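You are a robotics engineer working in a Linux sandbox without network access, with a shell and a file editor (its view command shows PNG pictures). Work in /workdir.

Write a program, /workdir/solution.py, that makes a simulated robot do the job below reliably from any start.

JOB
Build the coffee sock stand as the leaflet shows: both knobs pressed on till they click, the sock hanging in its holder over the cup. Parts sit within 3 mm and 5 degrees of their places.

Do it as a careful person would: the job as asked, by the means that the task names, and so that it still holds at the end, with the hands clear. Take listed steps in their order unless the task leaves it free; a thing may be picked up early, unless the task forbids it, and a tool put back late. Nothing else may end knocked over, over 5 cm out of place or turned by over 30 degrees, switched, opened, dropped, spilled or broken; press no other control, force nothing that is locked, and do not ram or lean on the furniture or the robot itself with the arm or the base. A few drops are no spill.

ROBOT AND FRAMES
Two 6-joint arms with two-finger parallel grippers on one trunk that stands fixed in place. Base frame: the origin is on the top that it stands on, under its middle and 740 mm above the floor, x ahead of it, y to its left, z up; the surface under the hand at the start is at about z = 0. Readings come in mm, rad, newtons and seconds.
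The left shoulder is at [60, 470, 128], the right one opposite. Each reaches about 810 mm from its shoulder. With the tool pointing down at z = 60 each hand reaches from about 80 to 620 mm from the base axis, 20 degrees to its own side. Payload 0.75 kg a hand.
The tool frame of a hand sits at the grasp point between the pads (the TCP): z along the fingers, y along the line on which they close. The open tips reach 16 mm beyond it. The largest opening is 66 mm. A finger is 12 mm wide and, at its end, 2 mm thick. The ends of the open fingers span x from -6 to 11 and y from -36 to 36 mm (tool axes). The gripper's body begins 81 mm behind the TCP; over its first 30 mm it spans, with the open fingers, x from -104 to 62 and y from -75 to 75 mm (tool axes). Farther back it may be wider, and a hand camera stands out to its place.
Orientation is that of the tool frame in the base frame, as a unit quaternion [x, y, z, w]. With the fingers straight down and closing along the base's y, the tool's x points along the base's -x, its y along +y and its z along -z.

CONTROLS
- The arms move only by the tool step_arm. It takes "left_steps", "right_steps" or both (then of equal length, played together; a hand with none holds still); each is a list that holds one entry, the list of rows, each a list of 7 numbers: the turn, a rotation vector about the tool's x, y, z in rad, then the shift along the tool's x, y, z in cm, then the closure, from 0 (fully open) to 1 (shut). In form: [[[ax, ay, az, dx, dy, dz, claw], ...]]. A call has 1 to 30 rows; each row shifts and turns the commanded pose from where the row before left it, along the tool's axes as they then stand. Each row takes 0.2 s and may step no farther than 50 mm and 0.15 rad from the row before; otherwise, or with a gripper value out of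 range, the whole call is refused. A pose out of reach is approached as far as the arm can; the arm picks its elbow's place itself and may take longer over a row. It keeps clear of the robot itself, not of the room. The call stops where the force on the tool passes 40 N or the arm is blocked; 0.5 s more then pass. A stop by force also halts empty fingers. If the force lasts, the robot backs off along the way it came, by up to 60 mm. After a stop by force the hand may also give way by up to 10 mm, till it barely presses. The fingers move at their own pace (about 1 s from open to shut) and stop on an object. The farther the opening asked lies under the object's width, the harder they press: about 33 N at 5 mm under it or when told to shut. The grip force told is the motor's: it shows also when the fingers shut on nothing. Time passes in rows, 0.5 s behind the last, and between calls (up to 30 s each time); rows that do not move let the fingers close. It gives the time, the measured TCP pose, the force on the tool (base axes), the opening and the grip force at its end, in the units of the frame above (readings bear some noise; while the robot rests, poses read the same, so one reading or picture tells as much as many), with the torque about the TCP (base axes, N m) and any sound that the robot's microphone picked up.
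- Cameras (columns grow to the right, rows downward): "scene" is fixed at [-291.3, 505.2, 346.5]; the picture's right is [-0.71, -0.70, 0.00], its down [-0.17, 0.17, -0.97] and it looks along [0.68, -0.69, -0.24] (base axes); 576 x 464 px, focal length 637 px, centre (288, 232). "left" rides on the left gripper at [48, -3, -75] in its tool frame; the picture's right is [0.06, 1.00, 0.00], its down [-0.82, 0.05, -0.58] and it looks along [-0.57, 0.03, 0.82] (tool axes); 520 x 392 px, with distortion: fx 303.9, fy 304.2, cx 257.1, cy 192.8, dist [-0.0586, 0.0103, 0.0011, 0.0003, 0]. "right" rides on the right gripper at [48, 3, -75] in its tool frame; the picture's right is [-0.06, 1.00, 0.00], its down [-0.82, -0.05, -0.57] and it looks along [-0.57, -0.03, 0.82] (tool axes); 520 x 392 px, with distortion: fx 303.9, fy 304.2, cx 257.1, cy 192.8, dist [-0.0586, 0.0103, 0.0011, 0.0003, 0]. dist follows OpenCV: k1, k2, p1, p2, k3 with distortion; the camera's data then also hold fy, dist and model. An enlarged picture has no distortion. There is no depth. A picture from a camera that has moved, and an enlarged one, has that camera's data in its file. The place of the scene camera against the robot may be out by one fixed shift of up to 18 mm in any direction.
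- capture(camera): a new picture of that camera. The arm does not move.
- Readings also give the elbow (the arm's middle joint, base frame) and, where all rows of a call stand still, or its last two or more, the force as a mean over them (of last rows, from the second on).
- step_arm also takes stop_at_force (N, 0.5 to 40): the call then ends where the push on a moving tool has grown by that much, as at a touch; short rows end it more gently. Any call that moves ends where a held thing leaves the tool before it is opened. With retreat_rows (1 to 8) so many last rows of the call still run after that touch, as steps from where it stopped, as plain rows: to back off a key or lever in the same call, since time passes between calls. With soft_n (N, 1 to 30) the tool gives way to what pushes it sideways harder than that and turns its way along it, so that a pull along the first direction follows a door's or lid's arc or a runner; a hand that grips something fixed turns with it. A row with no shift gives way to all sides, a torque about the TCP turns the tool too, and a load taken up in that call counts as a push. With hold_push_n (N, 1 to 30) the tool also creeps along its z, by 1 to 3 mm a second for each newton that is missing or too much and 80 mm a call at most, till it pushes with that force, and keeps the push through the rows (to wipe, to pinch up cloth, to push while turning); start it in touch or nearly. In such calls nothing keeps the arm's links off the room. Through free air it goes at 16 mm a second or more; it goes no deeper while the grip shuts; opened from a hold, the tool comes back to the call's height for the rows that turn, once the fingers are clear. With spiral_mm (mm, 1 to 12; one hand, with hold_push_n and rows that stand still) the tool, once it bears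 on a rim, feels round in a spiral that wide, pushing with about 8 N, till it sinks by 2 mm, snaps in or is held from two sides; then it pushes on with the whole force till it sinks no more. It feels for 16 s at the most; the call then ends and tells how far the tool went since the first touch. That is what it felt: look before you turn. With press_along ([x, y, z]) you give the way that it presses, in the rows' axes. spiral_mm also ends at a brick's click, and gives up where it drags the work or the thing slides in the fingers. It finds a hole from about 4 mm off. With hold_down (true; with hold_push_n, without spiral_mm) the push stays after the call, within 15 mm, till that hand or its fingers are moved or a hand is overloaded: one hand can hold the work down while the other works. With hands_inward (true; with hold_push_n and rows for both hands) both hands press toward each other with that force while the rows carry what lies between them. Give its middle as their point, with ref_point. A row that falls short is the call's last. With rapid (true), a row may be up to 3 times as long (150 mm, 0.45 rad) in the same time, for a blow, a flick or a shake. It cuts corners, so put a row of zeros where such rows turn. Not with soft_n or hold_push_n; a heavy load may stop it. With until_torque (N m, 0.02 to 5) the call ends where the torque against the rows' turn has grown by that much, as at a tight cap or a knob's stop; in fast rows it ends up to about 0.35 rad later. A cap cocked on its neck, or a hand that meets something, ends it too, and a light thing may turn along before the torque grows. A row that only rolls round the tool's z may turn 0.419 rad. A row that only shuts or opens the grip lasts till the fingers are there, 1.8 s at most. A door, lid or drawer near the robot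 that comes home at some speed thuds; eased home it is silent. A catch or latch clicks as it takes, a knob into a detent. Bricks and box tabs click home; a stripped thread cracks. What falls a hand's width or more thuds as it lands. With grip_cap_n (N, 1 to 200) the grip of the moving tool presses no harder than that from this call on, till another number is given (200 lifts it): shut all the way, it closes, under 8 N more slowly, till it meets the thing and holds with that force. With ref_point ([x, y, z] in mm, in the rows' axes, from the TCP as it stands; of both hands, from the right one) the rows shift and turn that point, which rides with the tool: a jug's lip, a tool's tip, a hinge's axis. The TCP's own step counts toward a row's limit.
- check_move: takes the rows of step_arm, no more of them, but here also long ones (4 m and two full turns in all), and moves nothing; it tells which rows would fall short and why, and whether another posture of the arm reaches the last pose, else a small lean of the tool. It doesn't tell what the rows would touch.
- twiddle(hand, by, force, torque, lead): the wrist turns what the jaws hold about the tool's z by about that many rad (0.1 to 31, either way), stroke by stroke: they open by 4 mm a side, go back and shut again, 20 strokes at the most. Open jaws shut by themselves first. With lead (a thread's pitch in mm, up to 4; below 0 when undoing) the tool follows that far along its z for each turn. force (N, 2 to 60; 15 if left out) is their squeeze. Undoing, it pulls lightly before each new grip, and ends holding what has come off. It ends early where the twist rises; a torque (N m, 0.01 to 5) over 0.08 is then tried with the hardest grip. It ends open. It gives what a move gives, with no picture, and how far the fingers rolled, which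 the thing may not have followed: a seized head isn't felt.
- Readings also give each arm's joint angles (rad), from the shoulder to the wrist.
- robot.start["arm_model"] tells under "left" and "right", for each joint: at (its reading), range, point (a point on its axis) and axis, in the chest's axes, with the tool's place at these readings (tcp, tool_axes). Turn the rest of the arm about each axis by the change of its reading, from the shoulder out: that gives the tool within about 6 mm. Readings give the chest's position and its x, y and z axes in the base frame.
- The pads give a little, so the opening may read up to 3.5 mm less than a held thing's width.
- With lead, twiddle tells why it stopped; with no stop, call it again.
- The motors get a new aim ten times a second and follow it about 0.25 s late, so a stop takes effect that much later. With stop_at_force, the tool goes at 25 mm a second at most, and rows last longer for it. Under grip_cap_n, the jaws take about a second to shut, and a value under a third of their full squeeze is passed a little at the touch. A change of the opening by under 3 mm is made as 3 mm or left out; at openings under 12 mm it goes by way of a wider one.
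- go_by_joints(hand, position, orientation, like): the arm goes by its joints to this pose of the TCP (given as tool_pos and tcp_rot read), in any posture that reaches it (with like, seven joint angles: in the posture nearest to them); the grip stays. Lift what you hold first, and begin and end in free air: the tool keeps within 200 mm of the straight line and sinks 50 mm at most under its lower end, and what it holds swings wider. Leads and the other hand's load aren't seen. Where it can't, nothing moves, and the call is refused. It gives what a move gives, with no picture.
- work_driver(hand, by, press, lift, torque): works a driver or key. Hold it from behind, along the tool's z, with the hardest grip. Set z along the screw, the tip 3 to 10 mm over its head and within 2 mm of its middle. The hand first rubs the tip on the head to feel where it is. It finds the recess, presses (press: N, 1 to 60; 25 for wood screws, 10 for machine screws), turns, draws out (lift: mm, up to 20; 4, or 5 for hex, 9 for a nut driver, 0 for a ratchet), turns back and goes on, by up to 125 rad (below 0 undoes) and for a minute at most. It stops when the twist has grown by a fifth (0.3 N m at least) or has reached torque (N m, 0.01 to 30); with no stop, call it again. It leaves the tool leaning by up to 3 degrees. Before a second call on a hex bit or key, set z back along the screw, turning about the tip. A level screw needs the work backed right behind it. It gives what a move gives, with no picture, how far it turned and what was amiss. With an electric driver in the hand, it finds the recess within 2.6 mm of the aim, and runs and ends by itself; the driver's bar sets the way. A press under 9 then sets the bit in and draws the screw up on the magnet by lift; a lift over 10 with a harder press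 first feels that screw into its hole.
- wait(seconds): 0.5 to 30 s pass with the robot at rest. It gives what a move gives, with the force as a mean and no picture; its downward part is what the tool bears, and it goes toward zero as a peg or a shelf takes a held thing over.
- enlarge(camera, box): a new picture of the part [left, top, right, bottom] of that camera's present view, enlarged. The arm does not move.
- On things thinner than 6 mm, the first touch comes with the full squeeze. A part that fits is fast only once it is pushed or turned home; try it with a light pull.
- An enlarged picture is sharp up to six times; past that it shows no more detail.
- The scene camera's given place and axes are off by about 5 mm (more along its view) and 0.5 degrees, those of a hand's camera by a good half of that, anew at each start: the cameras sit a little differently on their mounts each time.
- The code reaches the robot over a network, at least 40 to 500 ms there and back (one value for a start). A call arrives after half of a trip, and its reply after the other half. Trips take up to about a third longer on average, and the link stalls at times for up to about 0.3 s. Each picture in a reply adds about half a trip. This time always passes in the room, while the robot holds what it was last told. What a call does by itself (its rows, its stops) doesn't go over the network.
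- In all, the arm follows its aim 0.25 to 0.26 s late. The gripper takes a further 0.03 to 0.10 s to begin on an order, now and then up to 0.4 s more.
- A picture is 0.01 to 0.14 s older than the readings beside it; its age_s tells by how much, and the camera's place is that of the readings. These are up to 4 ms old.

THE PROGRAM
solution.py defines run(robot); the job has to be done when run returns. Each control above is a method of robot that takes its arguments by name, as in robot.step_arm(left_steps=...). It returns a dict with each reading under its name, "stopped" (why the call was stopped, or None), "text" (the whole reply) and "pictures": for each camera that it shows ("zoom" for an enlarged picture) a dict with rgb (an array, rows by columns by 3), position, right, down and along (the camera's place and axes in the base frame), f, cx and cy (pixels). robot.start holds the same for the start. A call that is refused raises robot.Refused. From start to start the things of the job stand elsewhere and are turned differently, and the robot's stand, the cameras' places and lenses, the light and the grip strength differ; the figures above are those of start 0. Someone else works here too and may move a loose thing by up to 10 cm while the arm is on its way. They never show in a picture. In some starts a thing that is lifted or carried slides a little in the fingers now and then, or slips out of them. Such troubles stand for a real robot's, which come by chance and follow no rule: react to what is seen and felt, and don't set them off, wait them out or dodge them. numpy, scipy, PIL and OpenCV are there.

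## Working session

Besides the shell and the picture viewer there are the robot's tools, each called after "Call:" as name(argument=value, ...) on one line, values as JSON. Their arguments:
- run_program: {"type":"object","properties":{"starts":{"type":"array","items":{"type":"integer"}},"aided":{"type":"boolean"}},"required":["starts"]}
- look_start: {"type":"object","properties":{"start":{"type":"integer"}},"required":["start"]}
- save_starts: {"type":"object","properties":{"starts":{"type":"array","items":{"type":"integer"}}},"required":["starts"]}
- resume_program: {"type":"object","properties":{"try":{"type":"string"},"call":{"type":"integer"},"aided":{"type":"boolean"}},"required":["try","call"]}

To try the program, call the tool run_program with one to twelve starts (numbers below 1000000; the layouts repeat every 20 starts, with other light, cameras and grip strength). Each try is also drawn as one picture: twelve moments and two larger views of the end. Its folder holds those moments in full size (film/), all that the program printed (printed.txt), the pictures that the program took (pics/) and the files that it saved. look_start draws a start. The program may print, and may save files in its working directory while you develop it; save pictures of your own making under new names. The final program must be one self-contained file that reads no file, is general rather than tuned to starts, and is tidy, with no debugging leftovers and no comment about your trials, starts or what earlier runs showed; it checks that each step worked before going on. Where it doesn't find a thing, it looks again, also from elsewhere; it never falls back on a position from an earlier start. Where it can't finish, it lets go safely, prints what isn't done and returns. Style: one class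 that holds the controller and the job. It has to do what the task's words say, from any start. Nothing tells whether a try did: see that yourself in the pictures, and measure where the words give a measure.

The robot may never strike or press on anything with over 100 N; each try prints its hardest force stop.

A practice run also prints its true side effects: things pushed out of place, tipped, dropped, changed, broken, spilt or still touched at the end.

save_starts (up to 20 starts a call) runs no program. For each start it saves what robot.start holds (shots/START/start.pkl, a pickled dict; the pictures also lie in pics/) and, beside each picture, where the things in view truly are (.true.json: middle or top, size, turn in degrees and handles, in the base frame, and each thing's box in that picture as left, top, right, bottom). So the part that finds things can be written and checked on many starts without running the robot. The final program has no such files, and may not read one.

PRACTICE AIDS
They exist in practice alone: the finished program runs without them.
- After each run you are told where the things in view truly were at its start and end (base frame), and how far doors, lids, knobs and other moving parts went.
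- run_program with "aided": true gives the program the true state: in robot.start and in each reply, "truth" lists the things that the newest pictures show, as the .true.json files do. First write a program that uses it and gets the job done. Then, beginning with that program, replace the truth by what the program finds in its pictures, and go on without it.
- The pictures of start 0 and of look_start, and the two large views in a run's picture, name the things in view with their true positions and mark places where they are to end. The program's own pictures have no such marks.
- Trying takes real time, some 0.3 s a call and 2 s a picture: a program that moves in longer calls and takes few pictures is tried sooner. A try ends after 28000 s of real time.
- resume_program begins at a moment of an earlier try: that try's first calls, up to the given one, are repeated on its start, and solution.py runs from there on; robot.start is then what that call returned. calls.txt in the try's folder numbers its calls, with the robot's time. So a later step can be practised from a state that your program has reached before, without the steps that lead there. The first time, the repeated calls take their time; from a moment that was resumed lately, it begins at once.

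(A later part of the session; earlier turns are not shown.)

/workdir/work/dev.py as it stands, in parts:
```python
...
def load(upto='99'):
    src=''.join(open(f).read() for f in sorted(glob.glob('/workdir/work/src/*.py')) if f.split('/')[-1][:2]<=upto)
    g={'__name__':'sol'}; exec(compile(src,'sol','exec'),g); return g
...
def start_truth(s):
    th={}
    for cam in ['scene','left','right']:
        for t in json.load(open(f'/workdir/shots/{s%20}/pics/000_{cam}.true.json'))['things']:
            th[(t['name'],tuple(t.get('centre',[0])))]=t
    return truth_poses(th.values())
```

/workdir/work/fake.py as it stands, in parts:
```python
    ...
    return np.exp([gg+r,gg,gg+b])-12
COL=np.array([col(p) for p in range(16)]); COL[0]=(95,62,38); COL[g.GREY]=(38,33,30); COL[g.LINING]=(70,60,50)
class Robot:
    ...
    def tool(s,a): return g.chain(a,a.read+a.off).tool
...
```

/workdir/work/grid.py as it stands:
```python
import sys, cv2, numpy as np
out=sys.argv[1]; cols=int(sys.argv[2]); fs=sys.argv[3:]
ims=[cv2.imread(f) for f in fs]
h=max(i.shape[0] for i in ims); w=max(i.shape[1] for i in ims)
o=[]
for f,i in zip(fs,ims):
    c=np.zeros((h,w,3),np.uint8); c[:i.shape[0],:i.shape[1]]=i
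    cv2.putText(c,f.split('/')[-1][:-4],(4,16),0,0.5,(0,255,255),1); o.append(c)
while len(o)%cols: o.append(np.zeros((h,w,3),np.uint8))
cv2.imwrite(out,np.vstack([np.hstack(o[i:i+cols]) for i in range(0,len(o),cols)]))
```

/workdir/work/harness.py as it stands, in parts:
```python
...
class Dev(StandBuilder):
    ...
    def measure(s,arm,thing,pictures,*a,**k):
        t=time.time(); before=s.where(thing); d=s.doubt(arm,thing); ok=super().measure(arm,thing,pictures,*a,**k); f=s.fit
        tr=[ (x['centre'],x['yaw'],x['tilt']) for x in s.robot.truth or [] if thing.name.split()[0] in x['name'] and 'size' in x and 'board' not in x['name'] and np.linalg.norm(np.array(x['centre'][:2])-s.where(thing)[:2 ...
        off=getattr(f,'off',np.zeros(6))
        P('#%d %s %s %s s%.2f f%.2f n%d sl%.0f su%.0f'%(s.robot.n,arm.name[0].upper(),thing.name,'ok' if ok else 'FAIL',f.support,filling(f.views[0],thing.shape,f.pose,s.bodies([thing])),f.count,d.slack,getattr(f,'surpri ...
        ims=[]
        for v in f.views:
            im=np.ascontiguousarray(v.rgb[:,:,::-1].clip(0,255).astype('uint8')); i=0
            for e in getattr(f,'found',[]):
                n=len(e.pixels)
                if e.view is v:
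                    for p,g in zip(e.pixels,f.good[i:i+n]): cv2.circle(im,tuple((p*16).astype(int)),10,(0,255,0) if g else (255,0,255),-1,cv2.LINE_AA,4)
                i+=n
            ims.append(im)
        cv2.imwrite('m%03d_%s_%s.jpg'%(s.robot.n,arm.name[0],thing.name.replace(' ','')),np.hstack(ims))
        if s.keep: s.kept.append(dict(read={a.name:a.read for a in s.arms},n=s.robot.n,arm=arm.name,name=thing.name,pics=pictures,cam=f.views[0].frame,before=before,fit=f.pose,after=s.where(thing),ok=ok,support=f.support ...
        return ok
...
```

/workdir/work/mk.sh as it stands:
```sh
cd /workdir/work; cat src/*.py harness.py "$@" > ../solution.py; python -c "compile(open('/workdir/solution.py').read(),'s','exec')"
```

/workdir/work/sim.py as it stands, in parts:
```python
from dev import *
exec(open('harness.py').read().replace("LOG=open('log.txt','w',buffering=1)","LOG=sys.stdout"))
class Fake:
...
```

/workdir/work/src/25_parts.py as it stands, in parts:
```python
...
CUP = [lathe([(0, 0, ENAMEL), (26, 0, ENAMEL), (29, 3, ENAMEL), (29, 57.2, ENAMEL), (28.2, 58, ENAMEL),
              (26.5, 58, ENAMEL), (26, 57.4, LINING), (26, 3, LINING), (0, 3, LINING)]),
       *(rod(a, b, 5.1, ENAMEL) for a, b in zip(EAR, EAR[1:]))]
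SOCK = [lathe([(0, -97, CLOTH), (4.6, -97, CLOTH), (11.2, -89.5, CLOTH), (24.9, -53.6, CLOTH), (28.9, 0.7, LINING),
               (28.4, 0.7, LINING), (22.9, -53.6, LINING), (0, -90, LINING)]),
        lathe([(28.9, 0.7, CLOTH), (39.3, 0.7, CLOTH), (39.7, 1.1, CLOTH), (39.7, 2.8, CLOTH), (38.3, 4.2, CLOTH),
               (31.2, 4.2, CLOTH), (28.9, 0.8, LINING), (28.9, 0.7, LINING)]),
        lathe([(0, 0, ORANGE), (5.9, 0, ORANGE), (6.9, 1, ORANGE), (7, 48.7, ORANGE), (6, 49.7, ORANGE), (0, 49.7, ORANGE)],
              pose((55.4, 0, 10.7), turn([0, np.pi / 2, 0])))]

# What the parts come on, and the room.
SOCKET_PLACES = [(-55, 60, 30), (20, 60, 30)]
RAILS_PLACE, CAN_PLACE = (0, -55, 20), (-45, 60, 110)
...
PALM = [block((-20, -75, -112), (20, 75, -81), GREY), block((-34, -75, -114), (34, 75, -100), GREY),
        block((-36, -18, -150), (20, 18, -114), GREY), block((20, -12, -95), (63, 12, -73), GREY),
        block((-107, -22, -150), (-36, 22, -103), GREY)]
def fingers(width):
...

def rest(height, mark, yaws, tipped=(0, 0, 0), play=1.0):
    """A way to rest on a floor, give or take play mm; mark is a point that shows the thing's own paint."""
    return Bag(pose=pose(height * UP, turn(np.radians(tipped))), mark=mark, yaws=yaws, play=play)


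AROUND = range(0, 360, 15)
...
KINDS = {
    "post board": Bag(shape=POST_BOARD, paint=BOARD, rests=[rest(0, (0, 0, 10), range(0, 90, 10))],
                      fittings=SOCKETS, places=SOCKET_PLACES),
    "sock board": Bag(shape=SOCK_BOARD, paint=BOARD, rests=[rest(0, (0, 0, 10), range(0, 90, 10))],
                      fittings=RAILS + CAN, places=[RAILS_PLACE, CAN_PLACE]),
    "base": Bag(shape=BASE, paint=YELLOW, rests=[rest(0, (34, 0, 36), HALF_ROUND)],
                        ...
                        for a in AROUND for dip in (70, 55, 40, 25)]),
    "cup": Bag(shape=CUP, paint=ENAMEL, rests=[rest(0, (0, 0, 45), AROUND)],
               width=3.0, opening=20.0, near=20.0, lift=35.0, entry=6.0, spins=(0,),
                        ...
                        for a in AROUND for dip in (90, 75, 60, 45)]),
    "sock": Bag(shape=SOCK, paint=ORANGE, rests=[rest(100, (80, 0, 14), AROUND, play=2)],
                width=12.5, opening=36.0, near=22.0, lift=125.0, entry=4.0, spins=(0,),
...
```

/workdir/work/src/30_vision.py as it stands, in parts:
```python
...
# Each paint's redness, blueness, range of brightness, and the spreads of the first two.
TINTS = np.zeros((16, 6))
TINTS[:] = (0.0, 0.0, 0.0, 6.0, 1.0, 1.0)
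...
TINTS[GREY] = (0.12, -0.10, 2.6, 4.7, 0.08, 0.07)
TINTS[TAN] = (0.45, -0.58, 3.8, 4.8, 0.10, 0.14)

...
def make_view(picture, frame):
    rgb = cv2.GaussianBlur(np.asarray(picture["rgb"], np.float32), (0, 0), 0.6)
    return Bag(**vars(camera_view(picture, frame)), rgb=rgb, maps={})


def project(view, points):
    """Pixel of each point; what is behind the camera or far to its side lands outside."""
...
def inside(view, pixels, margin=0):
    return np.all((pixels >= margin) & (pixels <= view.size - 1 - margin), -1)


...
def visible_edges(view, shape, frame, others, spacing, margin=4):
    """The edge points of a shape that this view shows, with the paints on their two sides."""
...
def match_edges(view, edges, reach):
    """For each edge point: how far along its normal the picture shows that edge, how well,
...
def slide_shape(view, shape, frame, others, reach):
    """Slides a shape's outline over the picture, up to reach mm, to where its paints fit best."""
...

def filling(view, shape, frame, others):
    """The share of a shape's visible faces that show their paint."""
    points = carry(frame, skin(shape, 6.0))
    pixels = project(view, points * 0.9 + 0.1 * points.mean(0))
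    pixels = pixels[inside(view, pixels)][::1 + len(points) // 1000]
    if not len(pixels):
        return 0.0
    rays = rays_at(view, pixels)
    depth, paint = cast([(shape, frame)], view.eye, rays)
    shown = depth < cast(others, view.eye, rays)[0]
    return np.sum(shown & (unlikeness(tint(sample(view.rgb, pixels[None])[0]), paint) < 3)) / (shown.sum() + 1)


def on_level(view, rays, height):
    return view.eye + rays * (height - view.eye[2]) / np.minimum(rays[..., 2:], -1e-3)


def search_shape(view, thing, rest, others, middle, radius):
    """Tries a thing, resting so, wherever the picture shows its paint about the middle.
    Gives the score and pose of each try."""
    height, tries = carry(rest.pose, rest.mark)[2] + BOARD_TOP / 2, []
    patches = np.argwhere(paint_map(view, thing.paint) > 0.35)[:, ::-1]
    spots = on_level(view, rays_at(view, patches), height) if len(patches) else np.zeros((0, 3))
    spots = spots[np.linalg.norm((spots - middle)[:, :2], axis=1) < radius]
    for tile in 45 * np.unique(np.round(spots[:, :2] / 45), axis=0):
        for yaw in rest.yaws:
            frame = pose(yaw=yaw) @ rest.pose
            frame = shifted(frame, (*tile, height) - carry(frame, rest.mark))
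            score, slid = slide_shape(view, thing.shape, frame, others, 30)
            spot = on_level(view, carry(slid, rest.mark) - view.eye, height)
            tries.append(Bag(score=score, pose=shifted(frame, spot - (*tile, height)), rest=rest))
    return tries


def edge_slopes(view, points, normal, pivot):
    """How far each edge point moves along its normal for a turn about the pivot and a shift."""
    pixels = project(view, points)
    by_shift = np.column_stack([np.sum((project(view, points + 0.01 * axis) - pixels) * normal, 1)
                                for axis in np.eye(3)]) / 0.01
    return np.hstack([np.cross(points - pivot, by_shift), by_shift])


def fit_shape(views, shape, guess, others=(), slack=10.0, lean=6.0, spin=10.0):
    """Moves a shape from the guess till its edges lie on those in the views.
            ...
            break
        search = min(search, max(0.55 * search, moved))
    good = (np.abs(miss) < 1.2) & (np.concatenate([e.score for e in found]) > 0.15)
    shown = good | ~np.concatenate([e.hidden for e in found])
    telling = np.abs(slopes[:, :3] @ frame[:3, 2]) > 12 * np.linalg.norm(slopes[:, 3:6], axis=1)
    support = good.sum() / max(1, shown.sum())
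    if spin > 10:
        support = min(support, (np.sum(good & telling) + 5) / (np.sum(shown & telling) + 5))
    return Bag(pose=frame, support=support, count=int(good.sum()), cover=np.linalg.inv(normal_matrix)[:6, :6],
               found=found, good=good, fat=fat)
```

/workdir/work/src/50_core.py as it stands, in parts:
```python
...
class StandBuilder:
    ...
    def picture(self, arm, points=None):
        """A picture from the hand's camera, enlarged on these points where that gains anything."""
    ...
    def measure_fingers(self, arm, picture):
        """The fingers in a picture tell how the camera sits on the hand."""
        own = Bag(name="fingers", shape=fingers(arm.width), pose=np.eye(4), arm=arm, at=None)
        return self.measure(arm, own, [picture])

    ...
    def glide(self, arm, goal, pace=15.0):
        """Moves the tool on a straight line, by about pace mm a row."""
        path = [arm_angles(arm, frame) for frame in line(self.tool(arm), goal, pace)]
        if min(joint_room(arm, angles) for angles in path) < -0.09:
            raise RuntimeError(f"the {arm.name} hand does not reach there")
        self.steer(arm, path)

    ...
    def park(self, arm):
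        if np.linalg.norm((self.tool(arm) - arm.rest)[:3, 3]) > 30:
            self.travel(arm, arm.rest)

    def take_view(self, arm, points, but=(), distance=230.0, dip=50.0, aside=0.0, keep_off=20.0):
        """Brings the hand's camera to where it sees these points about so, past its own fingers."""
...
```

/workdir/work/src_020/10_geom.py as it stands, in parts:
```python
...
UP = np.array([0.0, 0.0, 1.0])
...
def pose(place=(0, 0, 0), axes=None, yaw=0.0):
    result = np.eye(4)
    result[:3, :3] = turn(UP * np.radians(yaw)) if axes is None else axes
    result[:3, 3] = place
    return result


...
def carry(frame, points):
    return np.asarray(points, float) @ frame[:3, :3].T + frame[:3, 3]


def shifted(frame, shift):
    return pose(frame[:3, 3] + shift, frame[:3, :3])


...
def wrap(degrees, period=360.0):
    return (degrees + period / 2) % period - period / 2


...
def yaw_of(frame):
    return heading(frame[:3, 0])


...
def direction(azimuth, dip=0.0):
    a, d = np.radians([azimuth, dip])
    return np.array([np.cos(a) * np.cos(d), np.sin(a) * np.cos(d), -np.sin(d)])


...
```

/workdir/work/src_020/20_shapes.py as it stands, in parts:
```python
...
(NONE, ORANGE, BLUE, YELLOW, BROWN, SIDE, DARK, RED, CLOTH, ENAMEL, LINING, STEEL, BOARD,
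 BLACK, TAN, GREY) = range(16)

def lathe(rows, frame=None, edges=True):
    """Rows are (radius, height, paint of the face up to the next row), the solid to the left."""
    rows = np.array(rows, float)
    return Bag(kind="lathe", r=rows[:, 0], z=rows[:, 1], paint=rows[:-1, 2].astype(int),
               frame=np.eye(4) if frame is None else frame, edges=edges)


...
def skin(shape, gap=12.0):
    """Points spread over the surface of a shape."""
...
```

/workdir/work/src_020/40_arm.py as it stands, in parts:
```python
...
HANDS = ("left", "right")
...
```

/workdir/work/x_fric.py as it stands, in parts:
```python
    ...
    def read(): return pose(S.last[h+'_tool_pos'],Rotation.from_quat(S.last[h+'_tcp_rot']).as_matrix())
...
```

```bash
cd /workdir/work; cat > x_sur0.py <<'E'
def run(robot):
    s=Dev(robot); D=[]
    for a in s.arms:
        s.measure_fingers(a,a.lens); s.glide(a, shifted(s.tool(a), 40 * UP - 50 * direction(np.degrees(a.read[0])))); s.park(a)
    for a,ys in ((s.left,(-20,190)),(s.right,(-290,-40))):
        for y in ys:
            s.take_view(a,pose((300,y,0))[:3,3]+np.array([(i,j,0) for i in np.linspace(-150,150,7) for j in np.linspace(-150,150,7)]),[],400,65)
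            p=s.picture(a); D.append(dict(pic=p,arm=a.name,y=y,tool={b.name:s.tool(b) for b in s.arms},width={b.name:b.width for b in s.arms},cam=s.tool(a)@a.mount))
            cv2.imwrite('v%d.png'%len(D),p['rgb'][:,:,::-1])
        s.park(a)
    pickle.dump(D,open('sur.pkl','wb'))
E
sh mk.sh x_sur0.py; python fake.py 0
```

```text
calls 14 time 16 base [ 334. -108.    0.] -91
  post [-303.2   10.7   30. ] 1 0.0;  post [-228.2   12.    30. ] 1 0.0;  knob [-311.1 -114.4   10.2] 1 0.0;  knob [-312.1  -56.5   10.2] 1 0.0;  cup [-204.4  -60.    10. ] -4 0.0;  holder [243.7 -93.8  20. ] 5 0.0;  sock [188.3  17.  110. ] 5 0.0;
```

Call:
run_program(starts=[41,42,43,50,53,55,57,59], aided=true)

```text
start 41: the program ran to its end; ended at 31 s after 14 calls; force stops 0; side effects: none; picture: runs/023_start41/film.png
truly, at the start (base frame, mm): sock stand base middle [222.0, -8.0, 18.0], turned -174.0 degrees; turned post middle [298.0, 239.0, 121.0], turned -90.0 degrees; turned post middle [298.0, 164.0, 121.0], turned -90.0 degrees; sock holder middle [199.0, -292.0, 26.0], turned -79.0 degrees; coffee sock middle [310.0, -260.0, 71.0], turned -79.0 degrees; little enamel cup middle [193.0, 141.0, 39.0], turned -90.0 degrees; post knob middle [173.0, 249.0, 24.0], turned -90.0 degrees; post knob middle [231.0, 249.0, 24.0], turned -90.0 degrees; post board middle [238.0, 184.0, 15.0], turned -90.0 degrees; sock stand leaflet middle [518.0, 76.0, 133.0], turned -95.0 degrees; sock board middle [253.0, -282.0, 55.0], turned -79.0 degrees
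truly, at the end (base frame, mm): sock stand base middle [222.0, -8.0, 18.0], turned -174.0 degrees; turned post middle [298.0, 239.0, 121.0], turned -90.0 degrees; turned post middle [298.0, 164.0, 121.0], turned -90.0 degrees; sock holder middle [199.0, -292.0, 26.0], turned -79.0 degrees; coffee sock middle [310.0, -260.0, 71.0], turned -79.0 degrees; little enamel cup middle [193.0, 141.0, 39.0], turned -90.0 degrees; post knob middle [173.0, 249.0, 24.0], turned -90.0 degrees; post knob middle [231.0, 249.0, 24.0], turned -90.0 degrees; sock board middle [253.0, -282.0, 55.0], turned -79.0 degrees; post board middle [238.0, 184.0, 15.0], turned -90.0 degrees; sock stand leaflet middle [518.0, 76.0, 133.0], turned -95.0 degrees

start 42: the program ran to its end; ended at 27 s after 14 calls; force stops 0; side effects: none; picture: runs/023_start42/film.png
truly, at the start (base frame, mm): sock stand base middle [320.0, -5.0, 18.0], turned -10.0 degrees; turned post middle [400.0, 295.0, 121.0], turned -90.0 degrees; turned post middle [400.0, 220.0, 121.0], turned -90.0 degrees; sock holder middle [304.0, -242.0, 26.0], turned -85.0 degrees; coffee sock middle [417.0, -221.0, 71.0], turned -85.0 degrees; little enamel cup middle [315.0, 222.0, 39.0], turned 103.0 degrees; post knob middle [275.0, 305.0, 24.0], turned -90.0 degrees; post knob middle [333.0, 305.0, 24.0], turned -90.0 degrees; post board middle [340.0, 240.0, 15.0], turned -90.0 degrees; sock board middle [359.0, -238.0, 55.0], turned -85.0 degrees; sock stand leaflet middle [674.0, 102.0, 133.0], turned -97.0 degrees
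truly, at the end (base frame, mm): sock stand base middle [320.0, -5.0, 18.0], turned -10.0 degrees; turned post middle [400.0, 295.0, 121.0], turned -90.0 degrees; turned post middle [400.0, 220.0, 121.0], turned -90.0 degrees; sock holder middle [304.0, -242.0, 26.0], turned -85.0 degrees; coffee sock middle [417.0, -221.0, 71.0], turned -85.0 degrees; little enamel cup middle [315.0, 222.0, 39.0], turned 103.0 degrees; post knob middle [275.0, 305.0, 24.0], turned -90.0 degrees; post knob middle [333.0, 305.0, 24.0], turned -90.0 degrees; post board middle [340.0, 240.0, 15.0], turned -90.0 degrees; sock board middle [359.0, -238.0, 55.0], turned -85.0 degrees

start 43: the program ran to its end; ended at 24 s after 14 calls; force stops 0; side effects: none; picture: runs/023_start43/film.png
truly, at the start (base frame, mm): sock stand base middle [370.0, -61.0, 18.0], turned 157.0 degrees; turned post middle [405.0, 237.0, 121.0], turned -95.0 degrees; turned post middle [399.0, 162.0, 121.0], turned -95.0 degrees; sock holder middle [295.0, -300.0, 26.0], turned -90.0 degrees; coffee sock middle [410.0, -289.0, 71.0], turned -90.0 degrees; little enamel cup middle [278.0, 119.0, 39.0], turned -124.0 degrees; post knob middle [281.0, 256.0, 24.0], turned -95.0 degrees; post knob middle [312.0, 211.0, 24.0], turned -159.0 degrees; post board middle [341.0, 186.0, 15.0], turned -95.0 degrees; sock board middle [350.0, -300.0, 55.0], turned -90.0 degrees; sock stand leaflet middle [642.0, 42.0, 133.0], turned -84.0 degrees
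truly, at the end (base frame, mm): sock stand base middle [370.0, -61.0, 18.0], turned 157.0 degrees; turned post middle [405.0, 237.0, 121.0], turned -95.0 degrees; turned post middle [399.0, 162.0, 121.0], turned -95.0 degrees; sock holder middle [295.0, -300.0, 26.0], turned -90.0 degrees; coffee sock middle [410.0, -289.0, 71.0], turned -90.0 degrees; little enamel cup middle [278.0, 119.0, 39.0], turned -124.0 degrees; post knob middle [281.0, 256.0, 24.0], turned -95.0 degrees; post knob middle [312.0, 211.0, 24.0], turned -159.0 degrees; sock board middle [350.0, -300.0, 55.0], turned -90.0 degrees; post board middle [341.0, 186.0, 15.0], turned -95.0 degrees

start 50: the program ran to its end; ended at 26 s after 14 calls; force stops 0; side effects: none; picture: runs/023_start50/film.png
truly, at the start (base frame, mm): sock stand base middle [273.0, -11.0, 18.0], turned -29.0 degrees; turned post middle [350.0, 295.0, 121.0], turned -90.0 degrees; turned post middle [350.0, 220.0, 121.0], turned -90.0 degrees; sock holder middle [221.0, -289.0, 26.0], turned -87.0 degrees; coffee sock middle [351.0, -297.0, 68.0], turned 78.0 degrees; little enamel cup middle [245.0, 196.0, 39.0], turned -90.0 degrees; post knob middle [235.0, 277.0, 24.0], turned -77.0 degrees; post knob middle [283.0, 305.0, 24.0], turned -90.0 degrees; post board middle [290.0, 240.0, 15.0], turned -90.0 degrees; sock board middle [276.0, -286.0, 55.0], turned -87.0 degrees; sock stand leaflet middle [607.0, 101.0, 133.0], turned -91.0 degrees
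truly, at the end (base frame, mm): sock stand base middle [273.0, -11.0, 18.0], turned -29.0 degrees; turned post middle [350.0, 295.0, 121.0], turned -90.0 degrees; turned post middle [350.0, 220.0, 121.0], turned -90.0 degrees; sock holder middle [221.0, -289.0, 26.0], turned -87.0 degrees; coffee sock middle [351.0, -297.0, 68.0], turned 78.0 degrees; little enamel cup middle [245.0, 196.0, 39.0], turned -90.0 degrees; post knob middle [235.0, 277.0, 24.0], turned -77.0 degrees; post knob middle [283.0, 305.0, 24.0], turned -90.0 degrees; sock board middle [276.0, -286.0, 55.0], turned -87.0 degrees; post board middle [290.0, 240.0, 15.0], turned -90.0 degrees

start 53: the program ran to its end; ended at 26 s after 14 calls; force stops 0; side effects: none; picture: runs/023_start53/film.png
truly, at the start (base frame, mm): sock stand base middle [290.0, 69.0, 18.0], turned 162.0 degrees; turned post middle [292.0, 332.0, 121.0], turned -91.0 degrees; turned post middle [292.0, 257.0, 121.0], turned -91.0 degrees; sock holder middle [184.0, -219.0, 26.0], turned -80.0 degrees; coffee sock middle [295.0, -186.0, 71.0], turned -80.0 degrees; little enamel cup middle [186.0, 235.0, 39.0], turned -91.0 degrees; post knob middle [217.0, 312.0, 24.0], turned 74.0 degrees; post knob middle [246.0, 264.0, 24.0], turned -16.0 degrees; sock board middle [238.0, -209.0, 55.0], turned -80.0 degrees; post board middle [232.0, 278.0, 15.0], turned -91.0 degrees; sock stand leaflet middle [554.0, 174.0, 133.0], turned -94.0 degrees
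truly, at the end (base frame, mm): sock stand base middle [290.0, 69.0, 18.0], turned 162.0 degrees; turned post middle [292.0, 332.0, 121.0], turned -91.0 degrees; turned post middle [292.0, 257.0, 121.0], turned -91.0 degrees; sock holder middle [184.0, -219.0, 26.0], turned -80.0 degrees; coffee sock middle [295.0, -186.0, 71.0], turned -80.0 degrees; little enamel cup middle [186.0, 235.0, 39.0], turned -91.0 degrees; post knob middle [217.0, 312.0, 24.0], turned 74.0 degrees; post knob middle [246.0, 264.0, 24.0], turned -16.0 degrees; post board middle [232.0, 278.0, 15.0], turned -91.0 degrees; sock board middle [238.0, -209.0, 55.0], turned -80.0 degrees; sock stand leaflet middle [554.0, 174.0, 133.0], turned -94.0 degrees

start 55: the program ran to its end; ended at 30 s after 14 calls; force stops 0; side effects: none; picture: runs/023_start55/film.png
truly, at the start (base frame, mm): sock stand base middle [312.0, 38.0, 18.0], turned 173.0 degrees; turned post middle [400.0, 295.0, 121.0], turned -90.0 degrees; turned post middle [400.0, 220.0, 121.0], turned -90.0 degrees; sock holder middle [320.0, -279.0, 26.0], turned -70.0 degrees; coffee sock middle [424.0, -228.0, 71.0], turned -70.0 degrees; little enamel cup middle [291.0, 223.0, 39.0], turned -74.0 degrees; post knob middle [275.0, 305.0, 24.0], turned -90.0 degrees; post knob middle [333.0, 305.0, 24.0], turned -90.0 degrees; post board middle [340.0, 240.0, 15.0], turned -90.0 degrees; sock board middle [371.0, -260.0, 55.0], turned -70.0 degrees; brown mailer middle [350.0, 0.0, -106.0], turned -90.0 degrees; sock stand leaflet middle [681.0, -15.0, 133.0], turned -82.0 degrees; brown mailer right outer wall middle [350.0, -134.0, -106.0], turned to 0.0 degrees (shut 90.0, open 0.0)
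truly, at the end (base frame, mm): sock stand base middle [312.0, 38.0, 18.0], turned 173.0 degrees; turned post middle [400.0, 295.0, 121.0], turned -90.0 degrees; turned post middle [400.0, 220.0, 121.0], turned -90.0 degrees; sock holder middle [320.0, -279.0, 26.0], turned -70.0 degrees; coffee sock middle [424.0, -228.0, 71.0], turned -70.0 degrees; little enamel cup middle [291.0, 223.0, 39.0], turned -74.0 degrees; post knob middle [275.0, 305.0, 24.0], turned -90.0 degrees; post knob middle [333.0, 305.0, 24.0], turned -90.0 degrees; post board middle [340.0, 240.0, 15.0], turned -90.0 degrees; sock board middle [371.0, -260.0, 55.0], turned -70.0 degrees
truly, parts that move: brown mailer right outer wall turns from 90 (shut) to 0 (open) degrees: 0 at the start, 0 to 0 on the way, 0 at the end

start 57: the program ran to its end; ended at 24 s after 14 calls; force stops 0; side effects: none; picture: runs/023_start57/film.png
truly, at the start (base frame, mm): sock stand base middle [355.0, -28.0, 18.0], turned -167.0 degrees; turned post middle [408.0, 230.0, 121.0], turned -98.0 degrees; turned post middle [398.0, 156.0, 121.0], turned -98.0 degrees; sock holder middle [286.0, -290.0, 26.0], turned -95.0 degrees; coffee sock middle [402.0, -289.0, 71.0], turned -95.0 degrees; little enamel cup middle [300.0, 143.0, 39.0], turned 76.0 degrees; post knob middle [286.0, 257.0, 24.0], turned -98.0 degrees; post knob middle [343.0, 249.0, 24.0], turned -98.0 degrees; post board middle [342.0, 184.0, 15.0], turned -98.0 degrees; sock board middle [341.0, -295.0, 55.0], turned -95.0 degrees; sock stand leaflet middle [674.0, -76.0, 133.0], turned -99.0 degrees
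truly, at the end (base frame, mm): sock stand base middle [355.0, -28.0, 18.0], turned -167.0 degrees; turned post middle [408.0, 230.0, 121.0], turned -98.0 degrees; turned post middle [398.0, 156.0, 121.0], turned -98.0 degrees; sock holder middle [286.0, -290.0, 26.0], turned -95.0 degrees; coffee sock middle [402.0, -289.0, 71.0], turned -95.0 degrees; little enamel cup middle [300.0, 143.0, 39.0], turned 76.0 degrees; post knob middle [286.0, 257.0, 24.0], turned -98.0 degrees; post knob middle [343.0, 249.0, 24.0], turned -98.0 degrees; sock board middle [341.0, -295.0, 55.0], turned -95.0 degrees; post board middle [342.0, 184.0, 15.0], turned -98.0 degrees

start 59: the program ran to its end; ended at 27 s after 14 calls; force stops 0; side effects: none; picture: runs/023_start59/film.png
truly, at the start (base frame, mm): sock stand base middle [308.0, -14.0, 18.0], turned 4.0 degrees; turned post middle [357.0, 284.0, 121.0], turned -90.0 degrees; turned post middle [357.0, 209.0, 121.0], turned -90.0 degrees; sock holder middle [246.0, -282.0, 26.0], turned -69.0 degrees; coffee sock middle [349.0, -230.0, 71.0], turned -69.0 degrees; little enamel cup middle [286.0, 182.0, 39.0], turned -109.0 degrees; post knob middle [232.0, 295.0, 24.0], turned -90.0 degrees; post knob middle [290.0, 295.0, 24.0], turned -90.0 degrees; post board middle [297.0, 229.0, 15.0], turned -90.0 degrees; sock board middle [297.0, -262.0, 55.0], turned -69.0 degrees; sock stand leaflet middle [584.0, 51.0, 133.0], turned -85.0 degrees
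truly, at the end (base frame, mm): sock stand base middle [308.0, -14.0, 18.0], turned 4.0 degrees; turned post middle [357.0, 284.0, 121.0], turned -90.0 degrees; turned post middle [357.0, 209.0, 121.0], turned -90.0 degrees; sock holder middle [246.0, -282.0, 26.0], turned -69.0 degrees; coffee sock middle [349.0, -230.0, 71.0], turned -69.0 degrees; little enamel cup middle [286.0, 182.0, 39.0], turned -109.0 degrees; post knob middle [232.0, 295.0, 24.0], turned -90.0 degrees; post knob middle [290.0, 295.0, 24.0], turned -90.0 degrees; sock board middle [297.0, -262.0, 55.0], turned -69.0 degrees; post board middle [297.0, 229.0, 15.0], turned -90.0 degrees
```

```bash
cd /workdir/work; python grid.py g.png 4 ../runs/023_start41/v?.png ../runs/023_start50/v?.png ../runs/023_start53/v?.png
```

```text
(no output)
```

View /workdir/work/g.png

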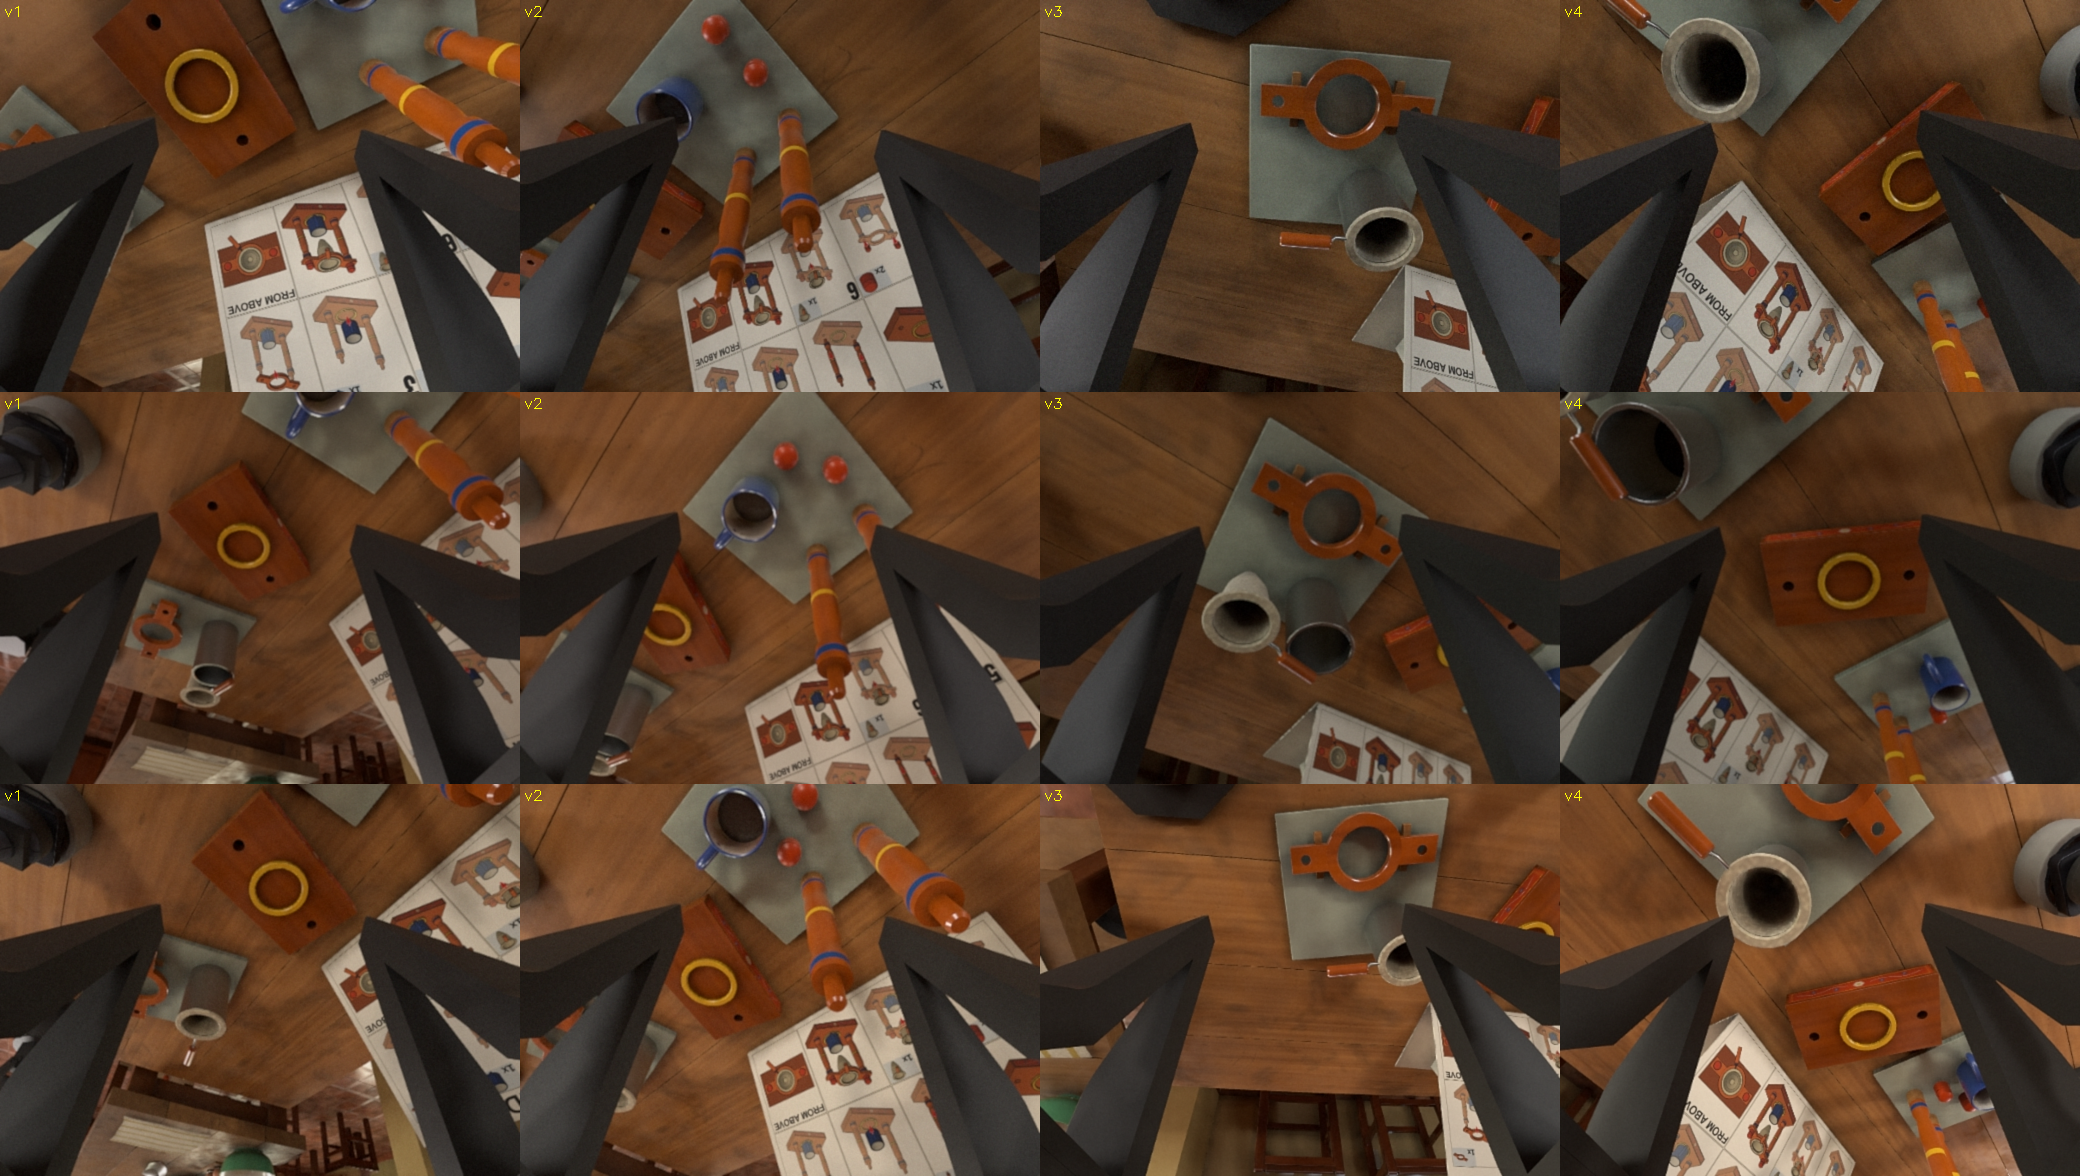

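```bash
cd /workdir/work; cat > t18.py <<'E'
from dev import *
from multiprocessing import Pool
cv2.setNumThreads(1)
names=sys.argv[1].split(',')
def one(job):
    n,i=job; d=pickle.load(open(f'/workdir/runs/023_start{n}/sur.pkl','rb'))[i]; T=start_truth(n); out=[]
    view=make_view(d['pic'],d['cam']); others=[(PALM+fingers(d['width'][h]),d['tool'][h]) for h in HANDS]
    for name in names:
        k=KINDS[name]; sk=skin(k.shape); tr={'post':T['posts'],'knob':T['knobs'],'post board':[T['pboard']],'sock board':[T['sboard']]}.get(name) or [T[name]]
        if min(np.linalg.norm(t[:2,3]-(300,d['y'])) for t in tr)>160: continue
        t0=time.time(); tries=sorted(search_shape(view,k,k.rests[0],others,np.array([300,d['y'],0]),230),key=lambda e:-e.score); t1=time.time()-t0
        tested=[]; row=''
        for e in tries:
            p=carry(e.pose,sk)
            if inside(view,project(view,p)).mean()<0.8 or any(np.abs(p-q).max()<25 for q in tested): continue
            tested.append(p); f=fit_shape([view],k.shape,e.pose,others,8,5,12)
            per={'base':180,'holder':180,'post':1,'knob':1,'post board':90,'sock board':90}.get(name,360)
            good=any(np.linalg.norm((f.pose-t)[:2,3])<70 and abs(wrap(yaw_of(f.pose)-yaw_of(t),per))<20 for t in tr)
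            row+=' %s%02d/%02d/%02d'%('*' if good else ' ',e.score*100,f.support*99,99*filling(view,k.shape,f.pose,others))
            if len(tested)==6: break
        out.append('%-6s %d.%d %2.0fs%s'%(name[:6],n,i,t1,row))
    return out
with Pool(2) as p: R=sum(p.map(one,[(n,i) for n in (41,42,43,50,53,55,57,59) for i in range(4)]),[])
print('\n'.join(sorted(R)))
E
OMP_NUM_THREADS=1 python t18.py "base,post,knob,cup,holder,sock"
```

```text
base   41.0  2s  38/15/82  36/12/82 *34/96/96  29/10/87  29/15/84  26/09/80
base   41.3  1s *40/83/94  29/23/86  29/19/86  29/14/84  27/12/92 *27/11/92
base   42.0  1s *36/82/96  30/09/92 *29/82/96  27/16/92  27/19/93  27/08/92
base   42.3  1s *34/84/92  27/16/87 *25/84/91  24/05/85  24/09/87  23/12/86
base   43.0  1s *46/89/94  28/11/90  27/18/91  27/13/91  26/13/89 *26/89/93
base   43.3  1s *43/91/91  27/16/87  27/08/88  25/15/89 *24/12/88  24/14/87
base   50.0  0s *35/87/96  29/20/95  28/12/93 *28/87/96  27/14/94  27/14/94
base   50.3  1s *45/89/96  32/07/91  31/15/92 *30/13/93  29/12/93  28/19/92
base   53.0  1s *31/85/96 *31/12/93  30/14/91  27/13/92  25/06/93  24/09/92
base   53.1  1s  35/17/93 *34/86/94  31/09/90  29/18/92  29/15/91 *28/12/93
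base   53.3  1s *31/86/92  27/12/90 *27/86/92 *26/86/92  26/06/88  25/07/87
base   55.0  1s *37/84/95  29/13/88 *28/84/94  26/14/87  25/14/85  24/15/91
base   55.1  1s *35/88/93 *32/88/92  29/16/84  29/10/87  27/17/83  27/11/84
base   55.3  1s *35/89/94 *30/91/95  30/18/88  28/24/89  27/09/87  27/11/90
base   57.0  1s *43/83/92  29/17/89  26/14/89  26/08/89  25/14/89 *22/83/92
base   57.3  1s *40/87/94  30/16/90  28/12/90  27/21/92  24/14/91  24/16/91
base   59.0  1s *34/89/94  27/08/89  27/07/90  26/15/89 *25/89/94  25/13/90
base   59.3  1s *29/89/92  27/16/88  26/10/89 *25/14/89  25/19/90  25/12/89
cup    41.1  3s *45/86/96  45/84/96  35/52/93  26/13/85  26/11/84  24/55/82
cup    42.1  2s *44/83/97  23/33/90  23/31/42  22/11/89  21/32/77  21/09/88
cup    43.0  1s *35/81/94  19/30/46  19/13/85  18/32/42  17/31/44  17/12/85
cup    43.1  1s *29/85/97  23/22/88 *22/84/97  20/38/33  20/25/35  19/15/91
cup    50.1  1s *29/85/96  20/25/07  18/10/86  18/10/87  18/24/83  17/24/13
cup    53.1  2s *28/89/95  24/49/89  24/73/95  23/49/90  20/43/13 *15/16/86
cup    55.1  1s *38/93/95  24/34/43  20/11/86  20/31/85  20/34/19  20/11/87
cup    57.0  1s *25/72/89  18/39/70  17/32/59  16/31/82  15/30/57  15/39/52
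cup    57.1  1s *37/76/96  20/10/85  20/29/41  19/19/85  18/29/56  18/13/88
cup    59.1  1s *39/82/97  23/30/66  18/32/64  17/29/48  16/32/55  16/30/86
holder 41.2  2s *39/75/96  28/09/65 *28/28/83  28/05/64 *27/75/96  27/11/66
holder 42.2  2s *48/85/98 *34/35/85 *31/30/85  30/08/72  30/11/70  28/08/70
holder 43.2  3s *40/75/96 *33/34/84 *28/29/83  28/08/72 *27/50/92  27/07/72
holder 50.2  3s *52/82/96  31/06/66  30/09/64  28/08/67  28/10/67  27/13/75
holder 53.2  3s *47/74/96  32/10/72  29/09/70 *28/21/80  28/10/68 *22/24/79
holder 55.2  2s *45/85/96 *33/35/82  28/08/68  28/15/68 *27/32/84  26/07/68
holder 57.2  4s *57/69/97  32/13/69 *32/24/85  31/08/74  31/12/71  30/09/73
holder 59.2  5s *44/64/97 *35/48/87  33/10/76  31/09/70  29/12/72  27/11/75
knob   41.1  0s *29/83/84 *27/83/77  21/39/89  15/49/92  10/49/73
knob   42.1  0s *42/95/96 *37/99/90  17/60/97  13/30/98  13/38/93  12/34/98
knob   43.1  0s *40/95/93 *37/95/90  18/49/97  14/38/92  11/41/98  10/42/98
knob   50.1  0s *31/90/86 *25/91/89  18/38/98  16/56/95  13/30/48  12/57/80
knob   53.1  0s *26/83/74  15/26/98  14/38/96  12/45/97  11/22/98  10/19/98
knob   55.1  0s *35/81/89 *35/95/93  17/53/97  15/30/90  13/22/98  13/34/46
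knob   57.1  0s *49/95/94 *43/99/92  19/34/98  13/41/98  11/22/96  05/19/36
knob   59.1  0s *37/94/93 *36/90/90  13/79/73  13/26/98  12/53/95  12/36/96
post   41.1  0s *33/67/87 *27/66/87 *11/17/66 *09/13/31
post   42.1  0s *45/76/93  12/16/73  10/15/70  09/13/56
post   43.1  0s *45/73/92 *43/77/93  11/15/62  08/10/49  07/17/50
post   50.1  0s *23/67/90  16/25/71  10/17/56  06/12/62  02/06/73
post   53.1  0s *17/70/88  09/18/79  09/14/57  07/21/88 *07/39/75 *05/18/40
post   55.1  0s *38/68/89 *18/45/89  11/15/68  09/21/82  09/13/45  08/11/78
post   57.1  0s *40/69/92 *33/75/92  08/15/74  08/14/67  07/07/64
post   59.1  0s *27/60/83 *19/62/83  11/14/71  08/19/48
sock   41.2  6s  27/72/94  24/43/37 *23/48/83  21/73/89  21/43/75  20/43/90
sock   42.2  7s  41/55/84  39/41/47  38/64/80  38/45/62  37/53/93  35/61/93
sock   43.2  7s  28/27/15  27/60/96  23/50/96  22/90/00  22/49/66  22/27/96
sock   50.2  8s  32/55/96  28/59/96  26/59/95  24/36/48  23/57/95  21/15/66
sock   53.0 12s  33/85/77  32/49/24  32/58/10  31/33/25  30/85/84  30/77/86
sock   53.2  8s  19/10/61 *18/75/98  18/06/60  17/05/54  17/05/53  17/06/55
sock   53.3 16s  25/40/69  25/49/96  23/23/96  23/41/89  20/33/57  19/38/46
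sock   55.2  5s  28/58/88  20/40/83  18/99/00 *18/66/98  18/18/94 *17/17/94
sock   57.2 13s  31/53/95  31/38/79  30/51/84  28/49/95  26/38/81  25/46/96
sock   59.2 18s  37/86/90  37/66/86  36/74/86  36/86/89  35/57/90  34/79/88
```

```bash
cd /workdir/work; python - <<'E'
s=open('src/30_vision.py').read()
a=s.index('def filling('); b=s.index('def on_level(')
s=s[:a]+'''def exposure(view, shape, frame, others):
    """The share of a shape's edges that lies in this view and is not hidden."""
    shown, whole = (len(visible_edges(view, shape, frame, bodies, 4.0, margin).points)
                    for bodies, margin in ((others, 4), ((), -1000)))
    return shown / max(whole, 1)


'''+s[b:]
s=s.replace("score, slid = slide_shape(view, thing.shape, frame, others, 30)","score, slid = slide_shape(view, rest.sketch or thing.shape, frame, others, 30)")
s=s.replace('''    return Bag(pose=frame, support=support, count=int(good.sum()),''','''    return Bag(pose=frame, support=support, count=int(good.sum()), telling=np.sum(good & telling),''')
open('src/30_vision.py','w').write(s)
s=open('src/25_parts.py').read()
s=s.replace('''def rest(height, mark, yaws, tipped=(0, 0, 0), play=1.0):''','''def rest(height, mark, yaws, tipped=(0, 0, 0), play=1.0, sketch=None):''').replace("yaws=yaws, play=play)","yaws=yaws, play=play, sketch=sketch)")
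s=s.replace('''
# What the parts come on''','''SOCK_MOUTH = [lathe([(0, 1, NONE), (39.7, 1, CLOTH), (39.7, 3, CLOTH), (27, 3, SHADOW), (0, 3, SHADOW)]), SOCK[2]]

# What the parts come on''')
s=s.replace('''"sock": Bag(shape=SOCK, paint=ORANGE, rests=[rest(100, (80, 0, 14), AROUND, play=2)],''','''"sock": Bag(shape=SOCK, paint=CLOTH, rests=[rest(100, (0, 0, 3), AROUND, play=2, sketch=SOCK_MOUTH)],''')
open('src/25_parts.py','w').write(s)
s=open('src/20_shapes.py').read()
s=s.replace("BLACK, TAN, GREY) = range(16)","BLACK, TAN, GREY, SHADOW) = range(17)")
open('src/20_shapes.py','w').write(s)
s=open('src/30_vision.py').read()
s=s.replace("TINTS = np.zeros((16, 6))","TINTS = np.zeros((17, 6))").replace("TINTS[TAN] =","TINTS[SHADOW] = (0.16, -0.15, 2.4, 3.9, 0.15, 0.15)\nTINTS[TAN] =")
open('src/30_vision.py','w').write(s)
s=open('harness.py').read()
s=s.replace(" f%.2f n%d"," n%d").replace("filling(f.views[0],thing.shape,f.pose,s.bodies([thing])),","")
open('harness.py','w').write(s)
s=open('t18.py').read()
s=s.replace("if inside(view,project(view,p)).mean()<0.8 or any(np.abs(p-q).max()<25 for q in tested): continue","if any(np.abs(p-q).max()<25 for q in tested) or exposure(view,k.shape,e.pose,others)<0.7: continue").replace("99*filling(view,k.shape,f.pose,others)","getattr(f,'telling',0)")
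s=s.replace("(np.linalg.norm((f.pose-t)[:2,3])<70","(np.linalg.norm((f.pose-t)[:2,3])<80")
open('t18.py','w').write(s)
E
sed -i 's/range(16)\])/range(17)])/' fake.py
OMP_NUM_THREADS=1 python t18.py "sock,post board,sock board"
```

```text
post b 41.1  2s *31/86/78 *20/86/78  16/32/29  16/22/23  15/15/16  14/35/32
post b 42.1  1s *40/94/79 *33/45/37 *33/48/39 *31/41/31 *30/35/30  26/42/29
post b 43.1  1s *37/84/81 *19/84/81 *18/35/33 *17/34/29  16/27/21  16/26/26
post b 50.1  1s *51/90/75  30/47/34 *29/47/41 *29/46/42 *24/43/32  21/38/28
post b 53.1  1s *17/36/30 *15/32/24  15/21/20  14/22/15  12/30/20  12/19/20
post b 55.1  1s *46/92/76 *34/46/35 *33/53/46 *26/44/48  23/42/32 *19/36/26
post b 57.1  1s *34/86/90 *21/38/30 *20/36/45  20/33/29 *19/36/30 *18/31/24
post b 59.1  1s *44/82/68  20/23/23 *19/31/21 *19/43/28 *18/82/68 *18/36/28
sock   41.2  6s  43/27/00  43/71/00  42/52/03 *42/64/19  38/36/08  37/52/03
sock   42.2  7s  23/32/07 *21/22/04  20/27/06  20/27/06 *20/41/10  19/13/00
sock   43.2  3s *42/70/19  32/30/05  28/14/00  28/16/01  28/14/00  28/14/00
sock   50.2  6s  39/42/01  39/89/00  38/49/00  38/87/00  37/18/00  34/24/00
sock   53.0  5s  36/30/05  34/45/06  34/18/01  34/35/04  33/13/00 *32/36/08
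sock   53.2  4s  14/11/10  14/12/14  12/11/16  12/11/10  11/17/10  11/15/07
sock   53.3  8s  22/18/00 *21/85/42  21/30/02  21/85/00  20/20/05  20/19/00
sock   55.2  6s *32/46/16 *28/65/18  28/18/01  27/18/01  26/19/03  25/26/05
sock   57.2  7s *32/42/11  32/30/07  31/24/05  31/36/10  31/24/03 *31/21/04
sock   59.2  5s  38/29/03  37/31/03  34/51/16 *34/65/29  34/14/00  33/23/05
sock b 41.2  2s *20/90/108 *20/90/108  15/34/42 *15/43/33  14/23/20 *14/43/54
sock b 42.2  2s *27/86/105 *27/86/105  27/51/52 *23/51/58  21/44/31 *18/35/40
sock b 43.2  1s *59/91/77  30/46/34 *30/45/35 *25/39/26  23/40/30 *23/33/22
sock b 50.2  1s *28/87/93 *23/86/93  20/37/28  18/52/42 *18/50/31 *17/52/39
sock b 53.2  1s *39/93/74 *25/44/32  22/38/31  19/26/17 *17/46/38 *17/33/32
sock b 55.2  2s *49/92/76 *31/54/48  26/49/37  25/35/23  24/40/31 *24/34/28
sock b 57.2  1s *24/83/83 *23/83/83  20/42/39 *19/50/51  17/36/29 *17/46/60
sock b 59.2  2s *53/85/68 *24/30/30  23/41/40 *22/85/68 *20/36/30  17/22/20
```

```bash
cd /workdir/work; python - <<'E'
s=open('src/30_vision.py').read()
s=s.replace('''def edge_slopes(''','''def turn_to_handle(view, thing, frame, others):
    """Fits a thing's round body, and turns it to where the picture shows its handle."""
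    body = [part for part in thing.shape if not any(part is each for each in thing.handle)]
    fitted = fit_shape([view], body, frame, others, 8, 3, 1).pose

    def score(yaw):
        edges = visible_edges(view, thing.handle, fitted @ pose(yaw=yaw), [*others, (body, fitted)], 3.0)
        return match_edges(view, edges, 4)[1].sum() / (len(edges.points) + 10) if len(edges.points) else 0.0

    return frame @ pose(yaw=max(range(0, 360, 3), key=score))


def edge_slopes(''')
open('src/30_vision.py','w').write(s)
s=open('src/25_parts.py').read()
s=s.replace("(0, 3, SHADOW)]), SOCK[2]]","(0, 3, SHADOW)])]")
s=s.replace("rests=[rest(100, (0, 0, 3), AROUND, play=2, sketch=SOCK_MOUTH)],","handle=SOCK[2:],\n                rests=[rest(100, (0, 0, 3), [0], play=2, sketch=SOCK_MOUTH)],")
s=s.replace("rests=[rest(0, (0, 0, 45), AROUND)],","handle=CUP[1:], rests=[rest(0, (0, 0, 45), [0], sketch=CUP[:1])],")
open('src/25_parts.py','w').write(s)
s=open('t18.py').read()
s=s.replace("p=carry(e.pose,sk)","p=carry(e.pose,sk); k0=k.rests[0].sketch or k.shape").replace("exposure(view,k.shape","exposure(view,k0")
s=s.replace("tested.append(p);","tested.append(p); e.pose=turn_to_handle(view,k,e.pose,others) if hasattr(k,'handle') else e.pose;").replace("len(tested)==6","len(tested)==4")
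open('t18.py','w').write(s)
E
OMP_NUM_THREADS=1 python t18.py "sock,cup"
```

```text
cup    41.1  0s  46/33/10  07/13/03  07/41/22  07/18/17
cup    42.1  0s *31/85/34  12/32/29  10/26/19  08/22/20
cup    43.0  0s *26/81/43  07/22/16  06/20/15 *04/30/25
cup    43.1  0s *26/86/54  05/13/09  05/31/33
cup    50.1  0s *28/88/35  08/35/27  07/26/19  06/22/22
cup    53.1  0s *23/87/42  08/11/01  07/16/05  07/11/10
cup    55.1  0s *31/93/35  10/38/24  09/28/21  05/24/24
cup    57.0  0s *14/72/41  13/31/21  05/42/32
cup    57.1  0s *24/76/42  08/22/19  08/24/17
cup    59.1  0s *24/83/38 *05/13/06 *04/18/15  03/05/05
sock   41.2  0s *42/64/19  16/14/07  11/21/05  10/13/09
sock   42.2  0s *26/53/23  12/20/10  10/03/07  08/08/12
sock   43.2  0s *39/69/19  12/10/11  10/15/13  10/28/04
sock   50.2  0s *39/41/14  13/20/04  12/07/04  12/33/09
sock   53.0  0s *44/36/08  18/52/03  10/21/06  09/21/09
sock   53.2  0s  10/09/08  10/15/12  09/09/10  09/08/10
sock   53.3  0s *24/85/42  13/16/13  13/09/06  12/13/09
sock   55.2  0s *35/45/15  09/12/05  09/32/12  09/14/07
sock   57.2  0s *39/71/24  13/21/09  13/15/17  12/20/10
sock   59.2  0s *40/65/29  15/16/12  13/13/12  11/32/09
```

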